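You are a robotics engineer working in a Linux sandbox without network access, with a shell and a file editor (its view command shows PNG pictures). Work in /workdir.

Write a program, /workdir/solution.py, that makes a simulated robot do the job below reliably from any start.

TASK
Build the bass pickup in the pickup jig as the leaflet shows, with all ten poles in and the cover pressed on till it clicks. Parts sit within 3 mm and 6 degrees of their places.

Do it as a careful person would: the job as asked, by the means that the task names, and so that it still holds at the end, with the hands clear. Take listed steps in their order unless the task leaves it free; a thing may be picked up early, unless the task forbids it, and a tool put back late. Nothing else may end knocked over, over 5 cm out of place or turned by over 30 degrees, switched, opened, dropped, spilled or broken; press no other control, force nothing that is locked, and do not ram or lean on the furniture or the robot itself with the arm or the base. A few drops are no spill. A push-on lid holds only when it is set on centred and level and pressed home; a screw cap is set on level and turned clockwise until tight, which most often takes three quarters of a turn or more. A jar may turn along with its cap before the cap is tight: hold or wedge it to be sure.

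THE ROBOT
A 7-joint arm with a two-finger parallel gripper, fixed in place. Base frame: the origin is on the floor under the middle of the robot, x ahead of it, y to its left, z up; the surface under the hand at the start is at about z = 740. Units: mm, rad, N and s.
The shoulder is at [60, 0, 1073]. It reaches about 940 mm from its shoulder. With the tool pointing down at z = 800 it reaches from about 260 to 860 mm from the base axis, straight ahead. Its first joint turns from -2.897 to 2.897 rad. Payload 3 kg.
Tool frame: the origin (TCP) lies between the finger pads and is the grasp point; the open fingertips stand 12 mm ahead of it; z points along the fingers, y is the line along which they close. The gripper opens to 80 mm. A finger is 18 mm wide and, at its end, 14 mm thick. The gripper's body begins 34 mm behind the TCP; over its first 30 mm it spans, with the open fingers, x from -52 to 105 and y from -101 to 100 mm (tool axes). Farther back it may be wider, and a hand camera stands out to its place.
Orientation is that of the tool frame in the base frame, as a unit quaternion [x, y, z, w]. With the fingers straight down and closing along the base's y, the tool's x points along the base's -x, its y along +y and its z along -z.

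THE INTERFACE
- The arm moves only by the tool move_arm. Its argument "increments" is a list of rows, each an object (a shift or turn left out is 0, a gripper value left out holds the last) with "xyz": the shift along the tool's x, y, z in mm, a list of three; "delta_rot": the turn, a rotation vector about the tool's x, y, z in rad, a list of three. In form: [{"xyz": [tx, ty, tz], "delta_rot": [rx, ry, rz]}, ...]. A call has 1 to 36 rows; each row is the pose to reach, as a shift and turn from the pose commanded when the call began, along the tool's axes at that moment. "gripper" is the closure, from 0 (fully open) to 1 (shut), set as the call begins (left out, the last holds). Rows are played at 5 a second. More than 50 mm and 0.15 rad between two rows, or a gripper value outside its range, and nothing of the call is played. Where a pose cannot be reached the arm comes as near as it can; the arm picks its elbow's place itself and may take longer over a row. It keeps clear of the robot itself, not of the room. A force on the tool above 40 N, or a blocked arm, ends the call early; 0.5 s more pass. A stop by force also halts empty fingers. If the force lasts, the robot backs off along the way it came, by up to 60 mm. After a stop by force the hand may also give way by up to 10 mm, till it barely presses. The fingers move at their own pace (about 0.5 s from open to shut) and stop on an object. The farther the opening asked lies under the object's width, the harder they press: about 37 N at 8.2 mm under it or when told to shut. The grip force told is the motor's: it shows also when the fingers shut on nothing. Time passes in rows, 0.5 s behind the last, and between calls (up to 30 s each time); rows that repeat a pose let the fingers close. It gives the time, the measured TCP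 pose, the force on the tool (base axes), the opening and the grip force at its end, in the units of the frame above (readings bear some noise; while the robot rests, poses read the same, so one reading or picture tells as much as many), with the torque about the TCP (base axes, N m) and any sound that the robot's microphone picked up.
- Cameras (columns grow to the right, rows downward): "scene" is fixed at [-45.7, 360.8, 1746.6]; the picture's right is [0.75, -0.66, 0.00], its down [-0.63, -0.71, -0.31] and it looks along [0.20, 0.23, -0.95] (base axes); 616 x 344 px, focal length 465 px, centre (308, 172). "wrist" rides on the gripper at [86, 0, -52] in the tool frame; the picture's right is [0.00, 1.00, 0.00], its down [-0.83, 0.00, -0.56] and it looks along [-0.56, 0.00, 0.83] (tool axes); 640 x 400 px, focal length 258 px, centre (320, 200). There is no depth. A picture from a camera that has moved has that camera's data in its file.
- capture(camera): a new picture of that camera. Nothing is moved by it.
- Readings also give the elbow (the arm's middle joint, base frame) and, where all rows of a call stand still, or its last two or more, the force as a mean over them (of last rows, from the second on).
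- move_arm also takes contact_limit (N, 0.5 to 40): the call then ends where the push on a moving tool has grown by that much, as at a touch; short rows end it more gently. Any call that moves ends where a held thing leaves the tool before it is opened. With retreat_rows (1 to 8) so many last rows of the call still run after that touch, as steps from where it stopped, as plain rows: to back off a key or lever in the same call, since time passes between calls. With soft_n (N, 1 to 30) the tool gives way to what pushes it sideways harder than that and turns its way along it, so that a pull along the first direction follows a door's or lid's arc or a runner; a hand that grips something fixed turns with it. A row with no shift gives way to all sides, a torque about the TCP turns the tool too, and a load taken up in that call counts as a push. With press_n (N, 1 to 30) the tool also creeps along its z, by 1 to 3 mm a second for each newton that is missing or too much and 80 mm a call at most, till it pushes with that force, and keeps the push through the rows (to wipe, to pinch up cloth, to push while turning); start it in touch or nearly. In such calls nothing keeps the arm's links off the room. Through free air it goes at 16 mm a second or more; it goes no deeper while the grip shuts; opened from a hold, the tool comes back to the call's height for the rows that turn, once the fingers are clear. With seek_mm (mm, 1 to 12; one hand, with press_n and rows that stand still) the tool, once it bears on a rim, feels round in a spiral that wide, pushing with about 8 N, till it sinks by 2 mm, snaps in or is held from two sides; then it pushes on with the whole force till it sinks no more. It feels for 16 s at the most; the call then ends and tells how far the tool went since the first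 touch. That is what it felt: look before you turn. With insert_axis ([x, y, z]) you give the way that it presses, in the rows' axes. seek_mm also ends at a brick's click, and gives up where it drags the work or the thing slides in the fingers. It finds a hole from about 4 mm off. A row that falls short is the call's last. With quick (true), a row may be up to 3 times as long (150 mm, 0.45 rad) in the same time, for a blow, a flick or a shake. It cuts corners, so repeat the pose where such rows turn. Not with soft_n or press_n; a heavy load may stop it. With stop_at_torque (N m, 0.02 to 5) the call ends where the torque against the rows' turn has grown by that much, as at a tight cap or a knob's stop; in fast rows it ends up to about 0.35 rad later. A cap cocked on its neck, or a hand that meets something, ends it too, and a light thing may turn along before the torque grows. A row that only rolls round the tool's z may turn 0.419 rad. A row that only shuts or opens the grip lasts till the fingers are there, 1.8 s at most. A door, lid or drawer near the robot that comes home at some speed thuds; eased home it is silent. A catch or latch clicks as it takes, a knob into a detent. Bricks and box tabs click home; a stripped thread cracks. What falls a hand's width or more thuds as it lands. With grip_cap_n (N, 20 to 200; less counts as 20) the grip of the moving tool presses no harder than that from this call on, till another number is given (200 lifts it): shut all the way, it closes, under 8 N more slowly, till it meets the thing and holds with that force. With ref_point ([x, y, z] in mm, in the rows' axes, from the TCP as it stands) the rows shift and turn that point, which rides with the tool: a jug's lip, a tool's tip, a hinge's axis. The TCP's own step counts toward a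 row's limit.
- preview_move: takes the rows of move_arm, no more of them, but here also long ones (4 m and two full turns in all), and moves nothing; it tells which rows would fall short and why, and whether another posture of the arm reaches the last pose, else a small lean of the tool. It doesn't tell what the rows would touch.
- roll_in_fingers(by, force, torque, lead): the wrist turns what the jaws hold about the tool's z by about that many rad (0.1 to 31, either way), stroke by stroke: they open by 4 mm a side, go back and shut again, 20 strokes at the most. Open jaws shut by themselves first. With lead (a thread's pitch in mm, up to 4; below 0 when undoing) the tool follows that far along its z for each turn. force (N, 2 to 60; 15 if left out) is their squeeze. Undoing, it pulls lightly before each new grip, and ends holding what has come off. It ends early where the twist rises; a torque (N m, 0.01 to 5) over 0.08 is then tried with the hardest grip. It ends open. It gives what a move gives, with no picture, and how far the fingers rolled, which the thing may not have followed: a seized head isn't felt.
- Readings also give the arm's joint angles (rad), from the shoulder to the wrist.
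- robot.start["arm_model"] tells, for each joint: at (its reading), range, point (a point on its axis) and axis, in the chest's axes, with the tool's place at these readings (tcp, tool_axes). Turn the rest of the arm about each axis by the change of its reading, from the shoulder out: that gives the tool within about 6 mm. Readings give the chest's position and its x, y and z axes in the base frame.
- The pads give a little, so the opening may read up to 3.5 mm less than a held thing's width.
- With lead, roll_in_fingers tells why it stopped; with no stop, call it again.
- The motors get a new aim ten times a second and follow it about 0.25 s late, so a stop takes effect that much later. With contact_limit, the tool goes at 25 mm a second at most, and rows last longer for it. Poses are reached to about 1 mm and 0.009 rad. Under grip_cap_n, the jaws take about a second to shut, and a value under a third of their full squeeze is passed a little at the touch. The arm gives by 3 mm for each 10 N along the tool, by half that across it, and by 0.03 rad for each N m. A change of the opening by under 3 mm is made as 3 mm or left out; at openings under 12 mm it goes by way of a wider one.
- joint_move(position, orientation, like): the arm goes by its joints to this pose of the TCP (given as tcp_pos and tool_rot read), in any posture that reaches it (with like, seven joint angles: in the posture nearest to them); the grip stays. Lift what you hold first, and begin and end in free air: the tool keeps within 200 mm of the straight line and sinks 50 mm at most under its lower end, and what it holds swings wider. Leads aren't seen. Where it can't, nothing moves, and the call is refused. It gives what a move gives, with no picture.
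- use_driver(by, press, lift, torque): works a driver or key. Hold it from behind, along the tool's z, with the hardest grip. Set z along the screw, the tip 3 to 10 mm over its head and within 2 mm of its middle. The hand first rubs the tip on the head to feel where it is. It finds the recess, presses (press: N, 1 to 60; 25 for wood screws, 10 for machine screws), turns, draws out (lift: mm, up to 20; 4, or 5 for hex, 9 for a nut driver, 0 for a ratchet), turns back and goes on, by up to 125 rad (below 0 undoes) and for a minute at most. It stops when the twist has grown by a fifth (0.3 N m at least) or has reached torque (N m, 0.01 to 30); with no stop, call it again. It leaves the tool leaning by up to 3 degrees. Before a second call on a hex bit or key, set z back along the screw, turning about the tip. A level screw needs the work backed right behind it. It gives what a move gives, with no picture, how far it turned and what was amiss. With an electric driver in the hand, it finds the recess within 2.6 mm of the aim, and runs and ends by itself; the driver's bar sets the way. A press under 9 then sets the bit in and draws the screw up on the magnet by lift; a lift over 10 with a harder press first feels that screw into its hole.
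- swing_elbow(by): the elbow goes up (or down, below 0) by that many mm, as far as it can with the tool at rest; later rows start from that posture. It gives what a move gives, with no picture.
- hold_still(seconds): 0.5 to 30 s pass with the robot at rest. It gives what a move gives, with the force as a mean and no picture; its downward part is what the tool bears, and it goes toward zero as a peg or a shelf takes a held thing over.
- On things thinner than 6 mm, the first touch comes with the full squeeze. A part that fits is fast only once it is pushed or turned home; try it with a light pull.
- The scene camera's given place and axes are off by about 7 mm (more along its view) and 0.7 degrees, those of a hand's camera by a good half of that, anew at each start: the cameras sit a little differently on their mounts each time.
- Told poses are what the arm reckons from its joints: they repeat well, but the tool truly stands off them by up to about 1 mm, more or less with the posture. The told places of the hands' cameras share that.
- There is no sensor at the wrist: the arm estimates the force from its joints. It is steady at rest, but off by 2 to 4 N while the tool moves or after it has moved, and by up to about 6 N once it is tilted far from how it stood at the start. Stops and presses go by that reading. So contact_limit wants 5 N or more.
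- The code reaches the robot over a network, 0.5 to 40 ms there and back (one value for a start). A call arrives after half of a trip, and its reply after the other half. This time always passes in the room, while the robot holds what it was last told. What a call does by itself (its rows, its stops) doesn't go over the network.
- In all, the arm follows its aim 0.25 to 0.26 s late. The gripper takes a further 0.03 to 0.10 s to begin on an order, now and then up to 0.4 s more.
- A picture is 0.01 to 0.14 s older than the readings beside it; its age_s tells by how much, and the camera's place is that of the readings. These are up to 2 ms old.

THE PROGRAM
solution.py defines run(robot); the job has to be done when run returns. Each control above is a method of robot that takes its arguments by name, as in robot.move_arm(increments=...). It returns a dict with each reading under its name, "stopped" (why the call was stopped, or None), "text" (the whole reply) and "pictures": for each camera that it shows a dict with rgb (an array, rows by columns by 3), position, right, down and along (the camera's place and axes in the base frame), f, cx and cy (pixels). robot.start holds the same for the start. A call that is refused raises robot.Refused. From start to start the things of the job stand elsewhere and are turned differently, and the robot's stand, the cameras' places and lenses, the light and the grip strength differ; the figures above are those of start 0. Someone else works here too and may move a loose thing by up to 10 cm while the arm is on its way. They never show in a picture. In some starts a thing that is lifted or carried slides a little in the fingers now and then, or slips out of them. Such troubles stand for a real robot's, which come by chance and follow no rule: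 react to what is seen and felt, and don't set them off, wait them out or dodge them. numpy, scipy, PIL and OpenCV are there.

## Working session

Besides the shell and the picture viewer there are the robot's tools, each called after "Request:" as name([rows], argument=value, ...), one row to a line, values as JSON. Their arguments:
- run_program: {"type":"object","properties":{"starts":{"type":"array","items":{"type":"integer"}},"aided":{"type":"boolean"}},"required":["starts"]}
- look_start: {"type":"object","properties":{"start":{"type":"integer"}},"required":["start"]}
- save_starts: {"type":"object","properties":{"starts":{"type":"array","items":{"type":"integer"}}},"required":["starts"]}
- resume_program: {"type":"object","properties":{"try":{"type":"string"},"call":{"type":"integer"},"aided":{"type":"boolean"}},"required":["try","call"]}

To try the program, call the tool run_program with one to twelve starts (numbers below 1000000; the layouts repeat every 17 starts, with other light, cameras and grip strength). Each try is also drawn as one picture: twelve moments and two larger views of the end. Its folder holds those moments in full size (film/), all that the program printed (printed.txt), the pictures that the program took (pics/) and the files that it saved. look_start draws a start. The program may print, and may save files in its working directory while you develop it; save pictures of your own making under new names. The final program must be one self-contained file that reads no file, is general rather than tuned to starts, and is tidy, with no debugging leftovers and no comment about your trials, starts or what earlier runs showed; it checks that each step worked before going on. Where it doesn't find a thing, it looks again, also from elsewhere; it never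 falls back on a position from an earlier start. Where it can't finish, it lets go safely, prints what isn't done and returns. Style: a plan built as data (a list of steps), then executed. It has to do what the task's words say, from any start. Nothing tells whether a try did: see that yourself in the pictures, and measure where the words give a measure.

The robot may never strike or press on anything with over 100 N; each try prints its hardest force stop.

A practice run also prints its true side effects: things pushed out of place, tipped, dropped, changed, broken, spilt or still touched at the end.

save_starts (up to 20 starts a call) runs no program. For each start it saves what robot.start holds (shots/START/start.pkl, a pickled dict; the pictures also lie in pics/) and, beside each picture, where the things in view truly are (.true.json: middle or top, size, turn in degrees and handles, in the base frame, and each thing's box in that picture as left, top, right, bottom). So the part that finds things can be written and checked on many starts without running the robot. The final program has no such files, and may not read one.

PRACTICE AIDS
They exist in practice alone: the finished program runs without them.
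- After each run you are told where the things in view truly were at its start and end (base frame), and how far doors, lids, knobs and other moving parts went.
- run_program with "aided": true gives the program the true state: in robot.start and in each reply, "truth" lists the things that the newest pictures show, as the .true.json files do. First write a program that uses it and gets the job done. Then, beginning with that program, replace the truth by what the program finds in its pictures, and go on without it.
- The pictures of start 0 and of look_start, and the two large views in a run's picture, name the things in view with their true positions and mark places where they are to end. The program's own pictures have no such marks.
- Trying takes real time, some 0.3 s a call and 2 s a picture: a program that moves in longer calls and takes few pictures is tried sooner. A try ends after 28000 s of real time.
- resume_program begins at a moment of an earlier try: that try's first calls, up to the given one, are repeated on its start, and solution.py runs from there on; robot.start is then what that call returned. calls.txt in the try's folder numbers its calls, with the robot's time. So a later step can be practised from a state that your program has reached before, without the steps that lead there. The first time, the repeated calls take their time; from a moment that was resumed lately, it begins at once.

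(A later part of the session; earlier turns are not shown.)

Request:
run_program(starts=[63,64,65,66,67,68,69,70,71,72,73,74], aided=true)

```text
start 63: the program ran to its end; ended at 596 s after 372 calls; force stops 0; side effects: none; picture: runs/027_start63/film.png
truly, at the start (base frame, mm): green baseplate middle [527.0, 669.0, 758.0], turned -58.0 degrees; wound bass coil middle [324.0, 474.0, 747.0], turned -65.0 degrees; wound bass coil middle [386.0, 649.0, 747.0], turned 75.0 degrees; pole piece middle [404.0, 564.0, 750.0], turned -44.0 degrees; pole piece middle [460.0, 368.0, 750.0], turned 168.0 degrees; pole piece middle [553.0, 351.0, 750.0], turned 114.0 degrees; pole piece middle [631.0, 465.0, 750.0], turned 31.0 degrees; pole piece middle [634.0, 262.0, 750.0], turned 4.0 degrees; pole piece middle [651.0, 602.0, 750.0], turned 6.0 degrees; pole piece middle [752.0, 410.0, 750.0], turned -143.0 degrees; pole piece middle [489.0, 381.0, 750.0], turned 53.0 degrees; pole piece middle [617.0, 639.0, 750.0], turned -63.0 degrees; black bass cover middle [600.0, 560.0, 749.0], turned -35.0 degrees
truly, at the end (base frame, mm): green baseplate middle [499.0, 498.0, 760.0], turned 135.0 degrees; wound bass coil middle [490.0, 491.0, 766.0], turned -45.0 degrees; wound bass coil middle [506.0, 506.0, 766.0], turned 135.0 degrees; pole piece middle [482.0, 531.0, 769.0], turned -49.0 degrees; pole piece middle [519.0, 494.0, 769.0], turned 173.0 degrees; pole piece middle [490.0, 490.0, 769.0], turned 170.0 degrees; pole piece middle [507.0, 506.0, 769.0], turned 26.0 degrees; pole piece middle [466.0, 515.0, 769.0], turned 67.0 degrees; pole piece middle [503.0, 478.0, 769.0], turned 30.0 degrees; pole piece middle [478.0,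 503.0, 769.0], turned -67.0 degrees; pole piece middle [494.0, 518.0, 769.0], turned 119.0 degrees; pole piece middle [515.0, 466.0, 769.0], turned -38.0 degrees; pole piece middle [531.0, 482.0, 769.0], turned 159.0 degrees; black bass cover middle [499.0, 498.0, 768.0], turned 135.0 degrees; baseplate rest middle [527.0, 669.0, 747.0], turned -58.0 degrees; drilled pole block middle [646.0, 387.0, 749.0], turned -43.0 degrees
lay the baseplate in the jig: held like this, the baseplate can't be set low enough
set coil 1 on its pins: the part slipped out of the fingers
set coil 2 on its pins: the coil is not where it was
The pickup is built and its cover has clicked.

start 64: the program ran to its end; ended at 436 s after 267 calls; force stops 0; side effects: none; picture: runs/027_start64/film.png
truly, at the start (base frame, mm): green baseplate middle [75.0, 725.0, 758.0], turned 0.0 degrees; wound bass coil middle [124.0, 483.0, 747.0], turned 168.0 degrees; wound bass coil middle [-53.0, 735.0, 747.0], turned -19.0 degrees; pole piece middle [404.0, 739.0, 750.0], turned 102.0 degrees; pole piece middle [366.0, 728.0, 750.0], turned 39.0 degrees; pole piece middle [374.0, 514.0, 750.0], turned 93.0 degrees; pole piece middle [272.0, 687.0, 750.0], turned -44.0 degrees; pole piece middle [317.0, 539.0, 750.0], turned 84.0 degrees; pole piece middle [418.0, 766.0, 750.0], turned 114.0 degrees; pole piece middle [365.0, 478.0, 750.0], turned 2.0 degrees; pole piece middle [236.0, 467.0, 750.0], turned -76.0 degrees; pole piece middle [284.0, 771.0, 750.0], turned -138.0 degrees; pole piece middle [407.0, 644.0, 750.0], turned 90.0 degrees; black bass cover middle [199.0, 718.0, 749.0], turned 151.0 degrees; drilled pole block middle [330.0, 630.0, 749.0], turned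 0.0 degrees; control pot middle [557.0, 560.0, 757.0], turned 20.0 degrees
truly, at the end (base frame, mm): green baseplate middle [149.0, 605.0, 760.0], turned 0.0 degrees; wound bass coil middle [149.0, 616.0, 766.0], turned 180.0 degrees; wound bass coil middle [149.0, 594.0, 766.0], turned 0.0 degrees; pole piece middle [149.0, 594.0, 769.0], turned 133.0 degrees; pole piece middle [132.0, 594.0, 769.0], turned 90.0 degrees; pole piece middle [149.0, 617.0, 769.0], turned 93.0 degrees; pole piece middle [114.0, 616.0, 769.0], turned -45.0 degrees; pole piece middle [167.0, 594.0, 769.0], turned 134.0 degrees; pole piece middle [184.0, 594.0, 769.0], turned 167.0 degrees; pole piece middle [167.0, 617.0, 769.0], turned 2.0 degrees; pole piece middle [131.0, 617.0, 769.0], turned -76.0 degrees; pole piece middle [114.0, 594.0, 769.0], turned -131.0 degrees; pole piece middle [184.0, 616.0, 769.0], turned 90.0 degrees; black bass cover middle [149.0, 605.0, 768.0], turned 180.0 degrees; baseplate rest middle [75.0, 725.0, 747.0], turned 0.0 degrees; drilled pole block middle [330.0, 630.0, 749.0], turned 0.0 degrees
The pickup is built and its cover has clicked.

start 65: the program ran to its end; ended at 476 s after 294 calls; force stops 0; side effects: none; picture: runs/027_start65/film.png
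truly, at the start (base frame, mm): green baseplate middle [507.0, 605.0, 758.0], turned -32.0 degrees; wound bass coil middle [411.0, 293.0, 747.0], turned 43.0 degrees; wound bass coil middle [412.0, 577.0, 747.0], turned -59.0 degrees; pole piece middle [789.0, 318.0, 750.0], turned 3.0 degrees; pole piece middle [675.0, 244.0, 750.0], turned -130.0 degrees; pole piece middle [725.0, 316.0, 750.0], turned -27.0 degrees; pole piece middle [557.0, 231.0, 750.0], turned 55.0 degrees; pole piece middle [757.0, 264.0, 750.0], turned 57.0 degrees; pole piece middle [544.0, 267.0, 750.0], turned -55.0 degrees; pole piece middle [428.0, 509.0, 745.0], turned -140.0 degrees; black bass cover middle [630.0, 480.0, 749.0], turned -104.0 degrees; control pot middle [754.0, 109.0, 757.0], turned -25.0 degrees; control pot middle [755.0, 201.0, 757.0], turned -80.0 degrees
truly, at the end (base frame, mm): green baseplate middle [499.0, 429.0, 760.0], turned -45.0 degrees; wound bass coil middle [506.0, 437.0, 766.0], turned -45.0 degrees; wound bass coil middle [490.0, 421.0, 766.0], turned -45.0 degrees; pole piece middle [503.0, 409.0, 769.0], turned -146.0 degrees; pole piece middle [494.0, 449.0, 769.0], turned -172.0 degrees; pole piece middle [491.0, 421.0, 769.0], turned 0.0 degrees; pole piece middle [466.0, 446.0, 769.0], turned -60.0 degrees; pole piece middle [531.0, 412.0, 769.0], turned -31.0 degrees; pole piece middle [519.0, 425.0, 769.0], turned 50.0 degrees; pole piece middle [479.0, 433.0, 769.0], turned 33.0 degrees; pole piece middle [507.0, 437.0, 769.0], turned -111.0 degrees; pole piece middle [515.0, 396.0, 769.0], turned 18.0 degrees; pole piece middle [482.0, 462.0, 769.0], turned 102.0 degrees; black bass cover middle [499.0, 429.0, 768.0], turned -45.0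 degrees; baseplate rest middle [507.0, 605.0, 747.0], turned -32.0 degrees; drilled pole block middle [643.0, 318.0, 749.0], turned -45.0 degrees
The pickup is built and its cover has clicked.

start 66: the program ran to its end; ended at 445 s after 280 calls; force stops 0; side effects: none; picture: runs/027_start66/film.png
truly, at the start (base frame, mm): green baseplate middle [396.0, 648.0, 758.0], turned -67.0 degrees; wound bass coil middle [209.0, 443.0, 747.0], turned 44.0 degrees; wound bass coil middle [237.0, 703.0, 747.0], turned 138.0 degrees; pole piece middle [684.0, 440.0, 750.0], turned -72.0 degrees; pole piece middle [437.0, 361.0, 750.0], turned 170.0 degrees; pole piece middle [456.0, 282.0, 750.0], turned 165.0 degrees; pole piece middle [266.0, 491.0, 750.0], turned 72.0 degrees; pole piece middle [525.0, 424.0, 750.0], turned 67.0 degrees; pole piece middle [484.0, 547.0, 750.0], turned -130.0 degrees; pole piece middle [627.0, 547.0, 750.0], turned 170.0 degrees; pole piece middle [602.0, 330.0, 750.0], turned 140.0 degrees; pole piece middle [708.0, 392.0, 750.0], turned 169.0 degrees; pole piece middle [467.0, 391.0, 750.0], turned -58.0 degrees; black bass cover middle [326.0, 384.0, 749.0], turned -178.0 degrees; drilled pole block middle [573.0, 389.0, 749.0], turned -45.0 degrees; control pot middle [685.0, 271.0, 757.0], turned -80.0 degrees
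truly, at the end (base frame, mm): green baseplate middle [428.0, 499.0, 760.0], turned -45.0 degrees; wound bass coil middle [436.0, 508.0, 766.0], turned 135.0 degrees; wound bass coil middle [419.0, 492.0, 766.0], turned 135.0 degrees; pole piece middle [431.0, 479.0, 769.0], turned -57.0 degrees; pole piece middle [448.0, 496.0, 769.0], turned 166.0 degrees; pole piece middle [407.0, 504.0, 769.0], turned -151.0 degrees; pole piece middle [460.0, 483.0, 769.0], turned 78.0 degrees; pole piece middle [436.0, 508.0, 769.0], turned 73.0 degrees; pole piece middle [411.0, 533.0, 769.0], turned -134.0 degrees; pole piece middle [395.0, 516.0, 769.0], turned 163.0 degrees; pole piece middle [419.0, 491.0, 769.0], turned 107.0 degrees; pole piece middle [444.0, 467.0, 769.0], turned 167.0 degrees; pole piece middle [423.0, 520.0, 769.0], turned -41.0 degrees; black bass cover middle [428.0, 499.0, 768.0], turned -45.0 degrees; baseplate rest middle [396.0, 648.0, 747.0], turned -67.0 degrees; drilled pole block middle [573.0, 389.0, 749.0], turned -45.0 degrees
The pickup is built and its cover has clicked.

start 67: the program ran to its end; ended at 425 s after 264 calls; force stops 0; side effects: none; picture: runs/027_start67/film.png
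truly, at the start (base frame, mm): green baseplate middle [113.0, 713.0, 758.0], turned 4.0 degrees; wound bass coil middle [47.0, 607.0, 747.0], turned -120.0 degrees; wound bass coil middle [-115.0, 570.0, 747.0], turned 153.0 degrees; pole piece middle [448.0, 651.0, 750.0], turned -61.0 degrees; pole piece middle [311.0, 694.0, 750.0], turned -176.0 degrees; pole piece middle [295.0, 629.0, 750.0], turned -6.0 degrees; pole piece middle [280.0, 701.0, 750.0], turned 94.0 degrees; pole piece middle [384.0, 753.0, 750.0], turned 132.0 degrees; pole piece middle [428.0, 498.0, 750.0], turned 100.0 degrees; pole piece middle [433.0, 731.0, 750.0], turned -121.0 degrees; black bass cover middle [163.0, 449.0, 749.0], turned 115.0 degrees; drilled pole block middle [380.0, 630.0, 749.0], turned 0.0 degrees; control pot middle [607.0, 560.0, 757.0], turned 20.0 degrees; control pot middle [542.0, 626.0, 757.0], turned -35.0 degrees
truly, at the end (base frame, mm): green baseplate middle [200.0, 605.0, 760.0], turned 0.0 degrees; wound bass coil middle [200.0, 617.0, 766.0], turned 180.0 degrees; wound bass coil middle [199.0, 594.0, 766.0], turned -179.0 degrees; pole piece middle [217.0, 617.0, 769.0], turned -178.0 degrees; pole piece middle [164.0, 594.0, 769.0], turned 0.0 degrees; pole piece middle [234.0, 617.0, 769.0], turned 73.0 degrees; pole piece middle [199.0, 617.0, 769.0], turned -176.0 degrees; pole piece middle [199.0, 594.0, 769.0], turned -29.0 degrees; pole piece middle [165.0, 617.0, 769.0], turned -7.0 degrees; pole piece middle [182.0, 617.0, 769.0], turned 95.0 degrees; pole piece middle [217.0, 594.0, 769.0], turned 167.0 degrees; pole piece middle [182.0, 594.0, 769.0], turned 81.0 degrees; pole piece middle [234.0, 595.0, 769.0], turned -60.0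 degrees; black bass cover middle [200.0, 605.0, 768.0], turned -179.0 degrees; baseplate rest middle [113.0, 713.0, 747.0], turned 4.0 degrees; drilled pole block middle [380.0, 630.0, 749.0], turned 0.0 degrees
The pickup is built and its cover has clicked.

start 68: the program ran to its end; ended at 571 s after 353 calls; force stops 0; side effects: none; picture: runs/027_start68/film.png
truly, at the start (base frame, mm): green baseplate middle [44.0, 745.0, 758.0], turned 11.0 degrees; wound bass coil middle [-93.0, 620.0, 747.0], turned -169.0 degrees; wound bass coil middle [44.0, 496.0, 747.0], turned 131.0 degrees; pole piece middle [197.0, 590.0, 750.0], turned -144.0 degrees; pole piece middle [180.0, 542.0, 750.0], turned 141.0 degrees; pole piece middle [370.0, 518.0, 750.0], turned -46.0 degrees; pole piece middle [221.0, 490.0, 750.0], turned -42.0 degrees; pole piece middle [285.0, 531.0, 750.0], turned -153.0 degrees; pole piece middle [228.0, 616.0, 750.0], turned -14.0 degrees; pole piece middle [371.0, 660.0, 750.0], turned -103.0 degrees; black bass cover middle [362.0, 767.0, 749.0], turned 176.0 degrees; drilled pole block middle [280.0, 630.0, 749.0], turned 0.0 degrees; control pot middle [507.0, 560.0, 757.0], turned 20.0 degrees
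truly, at the end (base frame, mm): green baseplate middle [100.0, 606.0, 760.0], turned 0.0 degrees; wound bass coil middle [99.0, 595.0, 766.0], turned 180.0 degrees; wound bass coil middle [100.0, 617.0, 766.0], turned 180.0 degrees; pole piece middle [82.0, 617.0, 769.0], turned -144.0 degrees; pole piece middle [135.0, 617.0, 769.0], turned -75.0 degrees; pole piece middle [99.0, 594.0, 769.0], turned -134.0 degrees; pole piece middle [65.0, 617.0, 769.0], turned -165.0 degrees; pole piece middle [100.0, 617.0, 769.0], turned -139.0 degrees; pole piece middle [82.0, 595.0, 769.0], turned -55.0 degrees; pole piece middle [118.0, 618.0, 769.0], turned -42.0 degrees; pole piece middle [64.0, 594.0, 769.0], turned -153.0 degrees; pole piece middle [116.0, 594.0, 769.0], turned -15.0 degrees; pole piece middle [134.0, 594.0, 769.0], turned -116.0 degrees; black bass cover middle [100.0, 606.0, 768.0], turned 180.0 degrees; baseplate rest middle [44.0, 745.0, 747.0], turned 11.0 degrees; drilled pole block middle [280.0, 630.0, 749.0], turned 0.0 degrees
put in pole 7: the part slipped out of the fingers
The pickup is built and its cover has clicked.

start 69: the program ran to its end; ended at 441 s after 271 calls; force stops 0; side effects: none; picture: runs/027_start69/film.png
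truly, at the start (base frame, mm): green baseplate middle [563.0, 538.0, 758.0], turned -55.0 degrees; wound bass coil middle [378.0, 365.0, 747.0], turned 147.0 degrees; wound bass coil middle [387.0, 532.0, 747.0], turned -102.0 degrees; pole piece middle [484.0, 570.0, 750.0], turned 63.0 degrees; pole piece middle [749.0, 255.0, 750.0], turned 126.0 degrees; pole piece middle [477.0, 308.0, 750.0], turned 46.0 degrees; pole piece middle [579.0, 155.0, 750.0], turned 61.0 degrees; pole piece middle [616.0, 190.0, 750.0], turned 148.0 degrees; pole piece middle [563.0, 194.0, 750.0], turned 94.0 degrees; pole piece middle [694.0, 214.0, 750.0], turned 59.0 degrees; pole piece middle [752.0, 410.0, 750.0], turned -162.0 degrees; pole piece middle [713.0, 488.0, 750.0], turned 35.0 degrees; pole piece middle [499.0, 281.0, 750.0], turned -54.0 degrees; black bass cover middle [644.0, 417.0, 749.0], turned -60.0 degrees; drilled pole block middle [679.0, 283.0, 749.0], turned -45.0 degrees; baseplate rest middle [563.0, 538.0, 747.0], turned -55.0 degrees
truly, at the end (base frame, mm): green baseplate middle [533.0, 392.0, 760.0], turned -45.0 degrees; wound bass coil middle [540.0, 400.0, 766.0], turned 135.0 degrees; wound bass coil middle [525.0, 385.0, 766.0], turned -45.0 degrees; pole piece middle [540.0, 400.0, 769.0], turned 59.0 degrees; pole piece middle [525.0, 384.0, 769.0], turned 121.0 degrees; pole piece middle [516.0, 425.0, 769.0], turned 41.0 degrees; pole piece middle [512.0, 397.0, 769.0], turned 47.0 degrees; pole piece middle [565.0, 375.0, 769.0], turned 83.0 degrees; pole piece middle [553.0, 388.0, 769.0], turned 89.0 degrees; pole piece middle [500.0, 409.0, 769.0], turned 120.0 degrees; pole piece middle [537.0, 372.0, 769.0], turned -96.0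 degrees; pole piece middle [549.0, 359.0, 769.0], turned 80.0 degrees; pole piece middle [528.0, 413.0, 769.0], turned -129.0 degrees; black bass cover middle [533.0, 392.0, 768.0], turned -45.0 degrees; baseplate rest middle [563.0, 538.0, 747.0], turned -55.0 degrees; drilled pole block middle [679.0, 283.0, 749.0], turned -45.0 degrees
The pickup is built and its cover has clicked.

start 70: the program ran to its end; ended at 437 s after 276 calls; force stops 0; side effects: none; picture: runs/027_start70/film.png
truly, at the start (base frame, mm): green baseplate middle [591.0, 39.0, 758.0], turned -124.0 degrees; wound bass coil middle [406.0, -220.0, 747.0], turned 155.0 degrees; wound bass coil middle [393.0, -96.0, 747.0], turned 10.0 degrees; pole piece middle [562.0, -270.0, 750.0], turned -105.0 degrees; pole piece middle [499.0, -375.0, 750.0], turned 128.0 degrees; pole piece middle [579.0, -402.0, 750.0], turned 39.0 degrees; pole piece middle [654.0, -384.0, 750.0], turned -21.0 degrees; pole piece middle [612.0, -247.0, 750.0], turned 38.0 degrees; pole piece middle [740.0, -407.0, 750.0], turned -32.0 degrees; pole piece middle [786.0, -305.0, 750.0], turned 63.0 degrees; pole piece middle [587.0, -277.0, 750.0], turned -112.0 degrees; pole piece middle [642.0, -422.0, 750.0], turned -40.0 degrees; pole piece middle [582.0, -41.0, 750.0], turned 46.0 degrees; black bass cover middle [733.0, -105.0, 749.0], turned -80.0 degrees; baseplate rest middle [591.0, 39.0, 747.0], turned -124.0 degrees; drilled pole block middle [630.0, -330.0, 749.0], turned -90.0 degrees
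truly, at the end (base frame, mm): green baseplate middle [606.0, -150.0, 760.0], turned -90.0 degrees; wound bass coil middle [617.0, -149.0, 766.0], turned 90.0 degrees; wound bass coil middle [594.0, -149.0, 766.0], turned 90.0 degrees; pole piece middle [617.0, -149.0, 769.0], turned -129.0 degrees; pole piece middle [617.0, -184.0, 769.0], turned 168.0 degrees; pole piece middle [594.0, -115.0, 769.0], turned 101.0 degrees; pole piece middle [594.0, -167.0, 769.0], turned -60.0 degrees; pole piece middle [617.0, -114.0, 769.0], turned 41.0 degrees; pole piece middle [594.0, -150.0, 769.0], turned -2.0 degrees; pole piece middle [617.0, -167.0, 769.0], turned 94.0 degrees; pole piece middle [595.0, -184.0, 769.0], turned -109.0 degrees; pole piece middle [594.0, -132.0, 769.0], turned -130.0 degrees; pole piece middle [617.0, -132.0, 769.0], turned 46.0 degrees; black bass cover middle [606.0, -150.0, 768.0], turned -90.0 degrees; drilled pole block middle [630.0, -330.0, 749.0], turned -90.0 degrees; baseplate rest middle [591.0, 39.0, 747.0], turned -124.0 degrees
The pickup is built and its cover has clicked.

start 71: the program ran to its end; ended at 430 s after 273 calls; force stops 0; side effects: none; picture: runs/027_start71/film.png
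truly, at the start (base frame, mm): green baseplate middle [751.0, 71.0, 758.0], turned -84.0 degrees; wound bass coil middle [691.0, 232.0, 747.0], turned 93.0 degrees; wound bass coil middle [494.0, 89.0, 747.0], turned -165.0 degrees; pole piece middle [655.0, -349.0, 750.0], turned -29.0 degrees; pole piece middle [795.0, -247.0, 750.0], turned 40.0 degrees; pole piece middle [724.0, -132.0, 750.0], turned 22.0 degrees; pole piece middle [511.0, -242.0, 750.0], turned 107.0 degrees; pole piece middle [529.0, -310.0, 750.0], turned 91.0 degrees; pole piece middle [474.0, -185.0, 750.0], turned -28.0 degrees; pole piece middle [471.0, -130.0, 750.0], turned -121.0 degrees; pole piece middle [733.0, -234.0, 750.0], turned 97.0 degrees; pole piece middle [483.0, -273.0, 750.0], turned -92.0 degrees; pole piece middle [673.0, 36.0, 750.0], turned 39.0 degrees; black bass cover middle [431.0, -20.0, 749.0], turned 38.0 degrees; baseplate rest middle [751.0, 71.0, 747.0], turned -84.0 degrees
truly, at the end (base frame, mm): green baseplate middle [606.0, -50.0, 760.0], turned -90.0 degrees; wound bass coil middle [595.0, -50.0, 766.0], turned 90.0 degrees; wound bass coil middle [617.0, -50.0, 766.0], turned -90.0 degrees; pole piece middle [594.0, -85.0, 769.0], turned 52.0 degrees; pole piece middle [595.0, -68.0, 769.0], turned 92.0 degrees; pole piece middle [617.0, -32.0, 769.0], turned 111.0 degrees; pole piece middle [617.0, -85.0, 769.0], turned 107.0 degrees; pole piece middle [595.0, -51.0, 769.0], turned 91.0 degrees; pole piece middle [617.0, -68.0, 769.0], turned -28.0 degrees; pole piece middle [618.0, -50.0, 769.0], turned -121.0 degrees; pole piece middle [594.0, -16.0, 769.0], turned 99.0 degrees; pole piece middle [595.0, -33.0, 769.0], turned -141.0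 degrees; pole piece middle [617.0, -15.0, 769.0], turned 42.0 degrees; black bass cover middle [606.0, -50.0, 768.0], turned 90.0 degrees; drilled pole block middle [630.0, -230.0, 749.0], turned -90.0 degrees; baseplate rest middle [751.0, 71.0, 747.0], turned -84.0 degrees
The pickup is built and its cover has clicked.

start 72: the program ran to its end; ended at 558 s after 343 calls; force stops 0; side effects: none; picture: runs/027_start72/film.png
truly, at the start (base frame, mm): green baseplate middle [68.0, 720.0, 758.0], turned 1.0 degrees; wound bass coil middle [6.0, 525.0, 747.0], turned 174.0 degrees; wound bass coil middle [-59.0, 601.0, 747.0], turned 25.0 degrees; pole piece middle [422.0, 705.0, 750.0], turned -150.0 degrees; pole piece middle [388.0, 627.0, 745.0], turned 108.0 degrees; pole piece middle [436.0, 569.0, 750.0], turned -177.0 degrees; pole piece middle [394.0, 541.0, 750.0], turned 56.0 degrees; pole piece middle [379.0, 587.0, 750.0], turned 29.0 degrees; black bass cover middle [201.0, 699.0, 749.0], turned -22.0 degrees; control pot middle [557.0, 560.0, 757.0], turned 20.0 degrees; drilled pole block middle [321.0, 614.0, 749.0], turned 0.0 degrees; control pot middle [492.0, 626.0, 757.0], turned -35.0 degrees; control pot middle [555.0, 692.0, 757.0], turned 60.0 degrees
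truly, at the end (base frame, mm): green baseplate middle [150.0, 605.0, 760.0], turned 0.0 degrees; wound bass coil middle [149.0, 617.0, 766.0], turned -180.0 degrees; wound bass coil middle [150.0, 594.0, 766.0], turned 0.0 degrees; pole piece middle [185.0, 617.0, 769.0], turned -101.0 degrees; pole piece middle [168.0, 594.0, 769.0], turned -163.0 degrees; pole piece middle [132.0, 617.0, 769.0], turned -70.0 degrees; pole piece middle [115.0, 617.0, 769.0], turned 137.0 degrees; pole piece middle [185.0, 594.0, 769.0], turned 150.0 degrees; pole piece middle [150.0, 617.0, 769.0], turned -46.0 degrees; pole piece middle [150.0, 594.0, 769.0], turned -177.0 degrees; pole piece middle [132.0, 594.0, 769.0], turned 53.0 degrees; pole piece middle [167.0, 617.0, 769.0], turned 43.0 degrees; pole piece middle [115.0, 594.0, 769.0], turned 90.0 degrees; black bass cover middle [150.0, 605.0, 768.0], turned 1.0 degrees; baseplate rest middle [68.0, 720.0, 747.0], turned 1.0 degrees; drilled pole block middle [321.0, 614.0, 749.0], turned 0.0 degrees
set coil 2 on its pins: the part slipped out of the fingers
put in pole 1: the part slipped out of the fingers
The pickup is built and its cover has clicked.

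start 73: the program ran to its end; ended at 24 s after 27 calls; force stops 0; side effects: none; picture: runs/027_start73/film.png
truly, at the start (base frame, mm): green baseplate middle [-20.0, 737.0, 758.0], turned 2.0 degrees; wound bass coil middle [-150.0, 784.0, 747.0], turned 171.0 degrees; wound bass coil middle [-143.0, 660.0, 747.0], turned -95.0 degrees; pole piece middle [10.0, 793.0, 750.0], turned 172.0 degrees; pole piece middle [299.0, 543.0, 750.0], turned -159.0 degrees; pole piece middle [23.0, 514.0, 750.0], turned -49.0 degrees; pole piece middle [71.0, 546.0, 750.0], turned 26.0 degrees; pole piece middle [338.0, 532.0, 750.0], turned 90.0 degrees; pole piece middle [203.0, 787.0, 750.0], turned -170.0 degrees; pole piece middle [-32.0, 525.0, 750.0], turned -106.0 degrees; pole piece middle [151.0, 555.0, 750.0], turned -169.0 degrees; pole piece middle [61.0, 668.0, 750.0], turned 67.0 degrees; black bass cover middle [110.0, 754.0, 749.0], turned -1.0 degrees
truly, at the end (base frame, mm): green baseplate middle [-20.0, 737.0, 758.0], turned 2.0 degrees; wound bass coil middle [-150.0, 784.0, 747.0], turned 171.0 degrees; wound bass coil middle [-143.0, 660.0, 747.0], turned -95.0 degrees; pole piece middle [10.0, 793.0, 750.0], turned 172.0 degrees; pole piece middle [299.0, 543.0, 750.0], turned -159.0 degrees; pole piece middle [23.0, 514.0, 750.0], turned -49.0 degrees; pole piece middle [71.0, 546.0, 750.0], turned 26.0 degrees; pole piece middle [338.0, 532.0, 750.0], turned 90.0 degrees; pole piece middle [203.0, 787.0, 750.0], turned -170.0 degrees; pole piece middle [-32.0, 525.0, 750.0], turned -106.0 degrees; pole piece middle [151.0, 555.0, 750.0], turned -169.0 degrees; pole piece middle [61.0, 668.0, 750.0], turned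 67.0 degrees; black bass cover middle [110.0, 754.0, 749.0], turned -1.0 degrees; baseplate rest middle [-20.0, 737.0, 747.0], turned 2.0 degrees
calibrate the wrist camera: it found no way there; nothing moved
calibrate the wrist camera: it found no way there; nothing moved
calibrate the wrist camera: it found no way there; nothing moved
calibrate the wrist camera: it found no way there; nothing moved
calibrate the wrist camera: it found no way there; nothing moved
calibrate the wrist camera: it found no way there; nothing moved
calibrate the wrist camera: it found no way there; nothing moved
calibrate the wrist camera: it found no way there; nothing moved
Not done: calibrate the wrist camera; find the parts; lay the baseplate in the jig; set coil 1 on its pins; set coil 2 on its pins; put in pole 1; put in pole 2; put in pole 3; put in pole 4; put in pole 5; put in pole 6; put in pole 7; put in pole 8; put in pole 9; put in pole 10; check the poles; set the cover on; press the cover till it clicks; check the cover and clear the hand

start 74: the program ran to its end; ended at 609 s after 359 calls; force stops 0; side effects: none; picture: runs/027_start74/film.png
truly, at the start (base frame, mm): green baseplate middle [487.0, 575.0, 758.0], turned -60.0 degrees; wound bass coil middle [377.0, 348.0, 747.0], turned 135.0 degrees; wound bass coil middle [411.0, 473.0, 747.0], turned 52.0 degrees; pole piece middle [596.0, 312.0, 750.0], turned 2.0 degrees; pole piece middle [824.0, 322.0, 750.0], turned 50.0 degrees; pole piece middle [815.0, 368.0, 750.0], turned 180.0 degrees; pole piece middle [604.0, 576.0, 750.0], turned 16.0 degrees; pole piece middle [603.0, 138.0, 750.0], turned -92.0 degrees; pole piece middle [594.0, 199.0, 750.0], turned -45.0 degrees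; pole piece middle [464.0, 383.0, 750.0], turned -133.0 degrees; pole piece middle [672.0, 361.0, 750.0], turned 0.0 degrees; pole piece middle [643.0, 371.0, 750.0], turned -106.0 degrees; pole piece middle [743.0, 412.0, 750.0], turned 53.0 degrees; black bass cover middle [649.0, 487.0, 749.0], turned -54.0 degrees; drilled pole block middle [729.0, 292.0, 749.0], turned -41.0 degrees; control pot middle [791.0, 165.0, 757.0], turned -80.0 degrees
truly, at the end (base frame, mm): green baseplate middle [534.0, 392.0, 760.0], turned -45.0 degrees; wound bass coil middle [525.0, 384.0, 766.0], turned 135.0 degrees; wound bass coil middle [541.0, 400.0, 766.0], turned 136.0 degrees; pole piece middle [517.0, 425.0, 769.0], turned -3.0 degrees; pole piece middle [537.0, 372.0, 769.0], turned 56.0 degrees; pole piece middle [526.0, 384.0, 769.0], turned 127.0 degrees; pole piece middle [554.0, 388.0, 769.0], turned 102.0 degrees; pole piece middle [513.0, 396.0, 769.0], turned -150.0 degrees; pole piece middle [566.0, 376.0, 769.0], turned -29.0 degrees; pole piece middle [550.0, 359.0, 769.0], turned -76.0 degrees; pole piece middle [542.0, 400.0, 769.0], turned -4.0 degrees; pole piece middle [529.0, 413.0, 769.0], turned -142.0 degrees; pole piece middle [501.0, 408.0, 769.0], turned 45.0 degrees; black bass cover middle [534.0, 392.0, 768.0], turned -45.0 degrees; baseplate rest middle [487.0, 575.0, 747.0], turned -60.0 degrees; drilled pole block middle [729.0, 292.0, 749.0], turned -41.0 degrees
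put in pole 8: the pole doesn't go into its hole
The pickup is built and its cover has clicked.
```

```bash
cd /workdir; ls; cat src/5_arm.py
```

```text
ba1.py
ba2.py
ba3.py
ba4.py
build.sh
cam.py
core.py
data.py
dev.py
edit.py
exp_collect.py
faults.py
leaf.py
lg.sh
lib0.py
meas.py
mont.py
montage.py
ov.py
pics
resume.py
runs
shots
sm.py
solution.py
src
src_016
src_021
start0
t10.py
t11.py
t12.py
t13.py
t14.py
t15.py
t16.py
t17.py
t18.py
t2.py
t3.py
t4.py
t5.py
t6.py
t7.py
t8.py
t9.py
t_ag2.py
t_again.py
t_cal.py
t_cal2.py
t_dim.py
t_plan.py
t_scene.py
t_sv.py
tmp
# ---------------------------------------------------------------------------- moving

SHOULDER = np.array([60.0, 0.0, 1073.0])


def bearing(position):
    return heading(np.asarray(position)[:2] - SHOULDER[:2])


def lean_and_yaw(pose):
    """A tool pose as the lean from upright (rotation vector) and the yaw, counted as the wrist winds."""
    axis = np.cross([0, 0, -1], pose[:3, 2])
    lean = axis / max(np.linalg.norm(axis), 1e-9) * np.degrees(np.arccos(np.clip(-pose[2, 2], -1, 1)))
    yaw = heading(-(nudge([0, 0, 0, *-lean]) @ pose)[:3, 0])
    middle = bearing(pose[:3, 3] - 200 * pose[:3, 2]) + 45
    return lean, middle + wrap(yaw - middle)


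def strain(pose):
    """How near a tool pose is to the arm's limits: 0 is at ease, from 1 on it is out of reach."""
    flange = pose[:3, 3] - 207 * pose[:3, 2] - SHOULDER
    outward = flange - (flange @ pose[:3, 2]) * pose[:3, 2]
    stretch = np.linalg.norm(flange - 88 * outward / np.linalg.norm(outward))
    wound = abs(lean_and_yaw(pose)[1] - bearing(flange + SHOULDER) - 45)
    return max(0.0, (stretch - 690) / 24, (260 - stretch) / 50, (wound - 135) / 20)


def path(start, end, stride, twist=7.5):
    """Poses on the straight way from start to end, at most stride mm and twist degrees apart."""
    (lean_a, yaw_a), (lean_b, yaw_b) = lean_and_yaw(start), lean_and_yaw(end)
    way = end[:3, 3] - start[:3, 3]
    angle = np.linalg.norm(lean_b - lean_a) + abs(yaw_b - yaw_a)
    count = int(max(np.linalg.norm(way) / stride, angle / twist)) + 1
    return [shift(*(start[:3, 3] + t * way)) @ nudge([0, 0, 0, *(lean_a + t * (lean_b - lean_a))])
            @ hand_pose((0, 0, 0), yaw_a + t * (yaw_b - yaw_a)) for t in np.arange(1, count + 1) / count]


class Arm:
    """Moves the tool to poses in the base frame and keeps track of the commanded pose."""

    def __init__(self, robot):
        self.robot, self.reading, self.eye = robot, robot.start, NOMINAL_EYE
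        self.aim, self.held_width, self.clicked = self.tool, 0, False

    @property
    def tool(self):
        pose = shift(*self.reading["tcp_pos"])
        pose[:3, :3] = Rotation.from_quat(self.reading["tool_rot"]).as_matrix()
        return pose

    @property
    def opening(self):
        return self.reading["grip_width"]

    @property
    def twisted(self):
        """Whether the first and the third joint have wound against each other."""
        return abs(self.reading["joint angles"][2]) > 1.0

    def untwist(self, pose):
        """Goes to a pose in free air, ending in the plain posture."""
        like = [np.radians(bearing(pose[:3, 3])), 0.2, 0, 2.0, 0, 0.9, 0]
        self.reading = self.robot.joint_move(position=pose[:3, 3].tolist(), like=like,
                                             orientation=Rotation.from_matrix(pose[:3, :3]).as_quat().tolist())
        self.aim = self.tool

    def rows(self, poses):
        steps = [inv(self.aim) @ pose for pose in poses]
        return [{"xyz": step[:3, 3].tolist(), "delta_rot": Rotation.from_matrix(step[:3, :3]).as_rotvec().tolist()}
                for step in steps]

    def can_reach(self, *waypoints):
        poses = [pose for a, b in zip((self.aim, *waypoints), waypoints) for pose in path(a, b, 200, 60)]
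        return "every row is in reach" in self.robot.preview_move(increments=self.rows(poses))["text"]

    def play(self, poses, **options):
        """Plays the poses as one call; tells whether it was stopped early."""
        self.reading = self.robot.move_arm(increments=self.rows(poses), **options)
        stopped, text = bool(self.reading["stopped"]), self.reading["text"]
        self.clicked |= bool(re.search("heard:.*(snap|click)", text))
        if "now the measured one" in text or "press_n" in options:
            self.aim = self.tool
        elif stopped or "out of reach" in text:
            self.aim = min(poses, key=lambda pose: np.abs((pose - self.tool) * [300, 300, 300, 1]).sum()).copy()
            self.aim[:3, 3] = self.tool[:3, 3]
        else:
            self.aim = poses[-1].copy()
        if self.opening < self.held_width - 4.5:
            self.held_width = 0
            raise Trouble("the part slipped out of the fingers")
        return stopped

    def go(self, *waypoints, stride=35, opening=None):
        """Goes through free air from pose to pose and comes to rest at the last."""
        poses = [pose for a, b in zip((self.aim, *waypoints), waypoints) for pose in path(a, b, stride) + [b]]
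        options = {} if opening is None else {"gripper": 1 - opening / 80}
        for first in range(0, len(poses), 36):
            if self.play(poses[first:first + 36], **options):
                raise Trouble(f"the arm was stopped ({self.reading['stopped']})")
        self.arrive()
        miss = inv(self.aim) @ self.tool
        self.aim = self.aim @ nudge(np.r_[miss[:3, 3], Rotation.from_matrix(miss[:3, :3]).as_rotvec(True)] * 0.3)

    def arrive(self, **options):
        """Makes up for a miss of the aim; tells whether that was stopped early."""
        target = self.aim
        for settled in (False, True, False, True):
            if np.linalg.norm((self.tool - target)[:3, 3]) < 1.4:
                break
            if settled:
                self.aim = self.tool
            if self.play(path(self.aim, target, 4)[:33] + [target] * 2, **options):
                return True
        return False

    def lower(self, target, slow_from, force=7):
        """Goes down to a pose, the last mm slowly, and stops at a touch; gives how far above that was."""
        poses = path(self.aim, raised(target, slow_from), 4, 2) + path(raised(target, slow_from), target, 1.5)
        touched = any(self.play(poses[first:first + 36], contact_limit=force) for first in range(0, len(poses), 36))
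        return self.tool[2, 3] - target[2, 3] if touched or self.arrive(contact_limit=force) else 0

    def feel_in(self, width):
        """Feels round on a rim till the held thing sinks in."""
        down = self.aim[:3, :3].T @ [0, 0, -1]
        self.play([self.aim] * 2, press_n=8, seek_mm=width, insert_axis=down.tolist())

    def grip(self, width):
        self.play([self.aim] * 6, gripper=1, grip_cap_n=30)
        if not width - 3.6 < self.opening < width + 1.5:
            raise Trouble(f"the fingers closed to {self.opening:.1f} mm instead of {width}")
        self.held_width = width

    def release(self, opening):
        self.held_width = 0
        self.play([self.aim] * 3, gripper=1 - min(opening, 80) / 80)

    def look(self):
        data = self.robot.capture(camera="wrist")["pictures"]["wrist"]
        return Picture(data, self.reading["tcp_pos"], self.opening, self.eye)


def viewpoint(point, yaw, pitch, distance):
    """A tool pose in reach from which the camera sees a point at that distance, just clear of the fingers."""
    poses = [hand_pose((0, 0, 0), yaw, pitch + more) for more in range(0, 45, 5)]
    poses = [shift(*(point - apply(pose @ NOMINAL_EYE, [0, -0.1 * distance, distance]))) @ pose for pose in poses]
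    return min(poses, key=lambda pose: max(strain(pose), 0.7))
```

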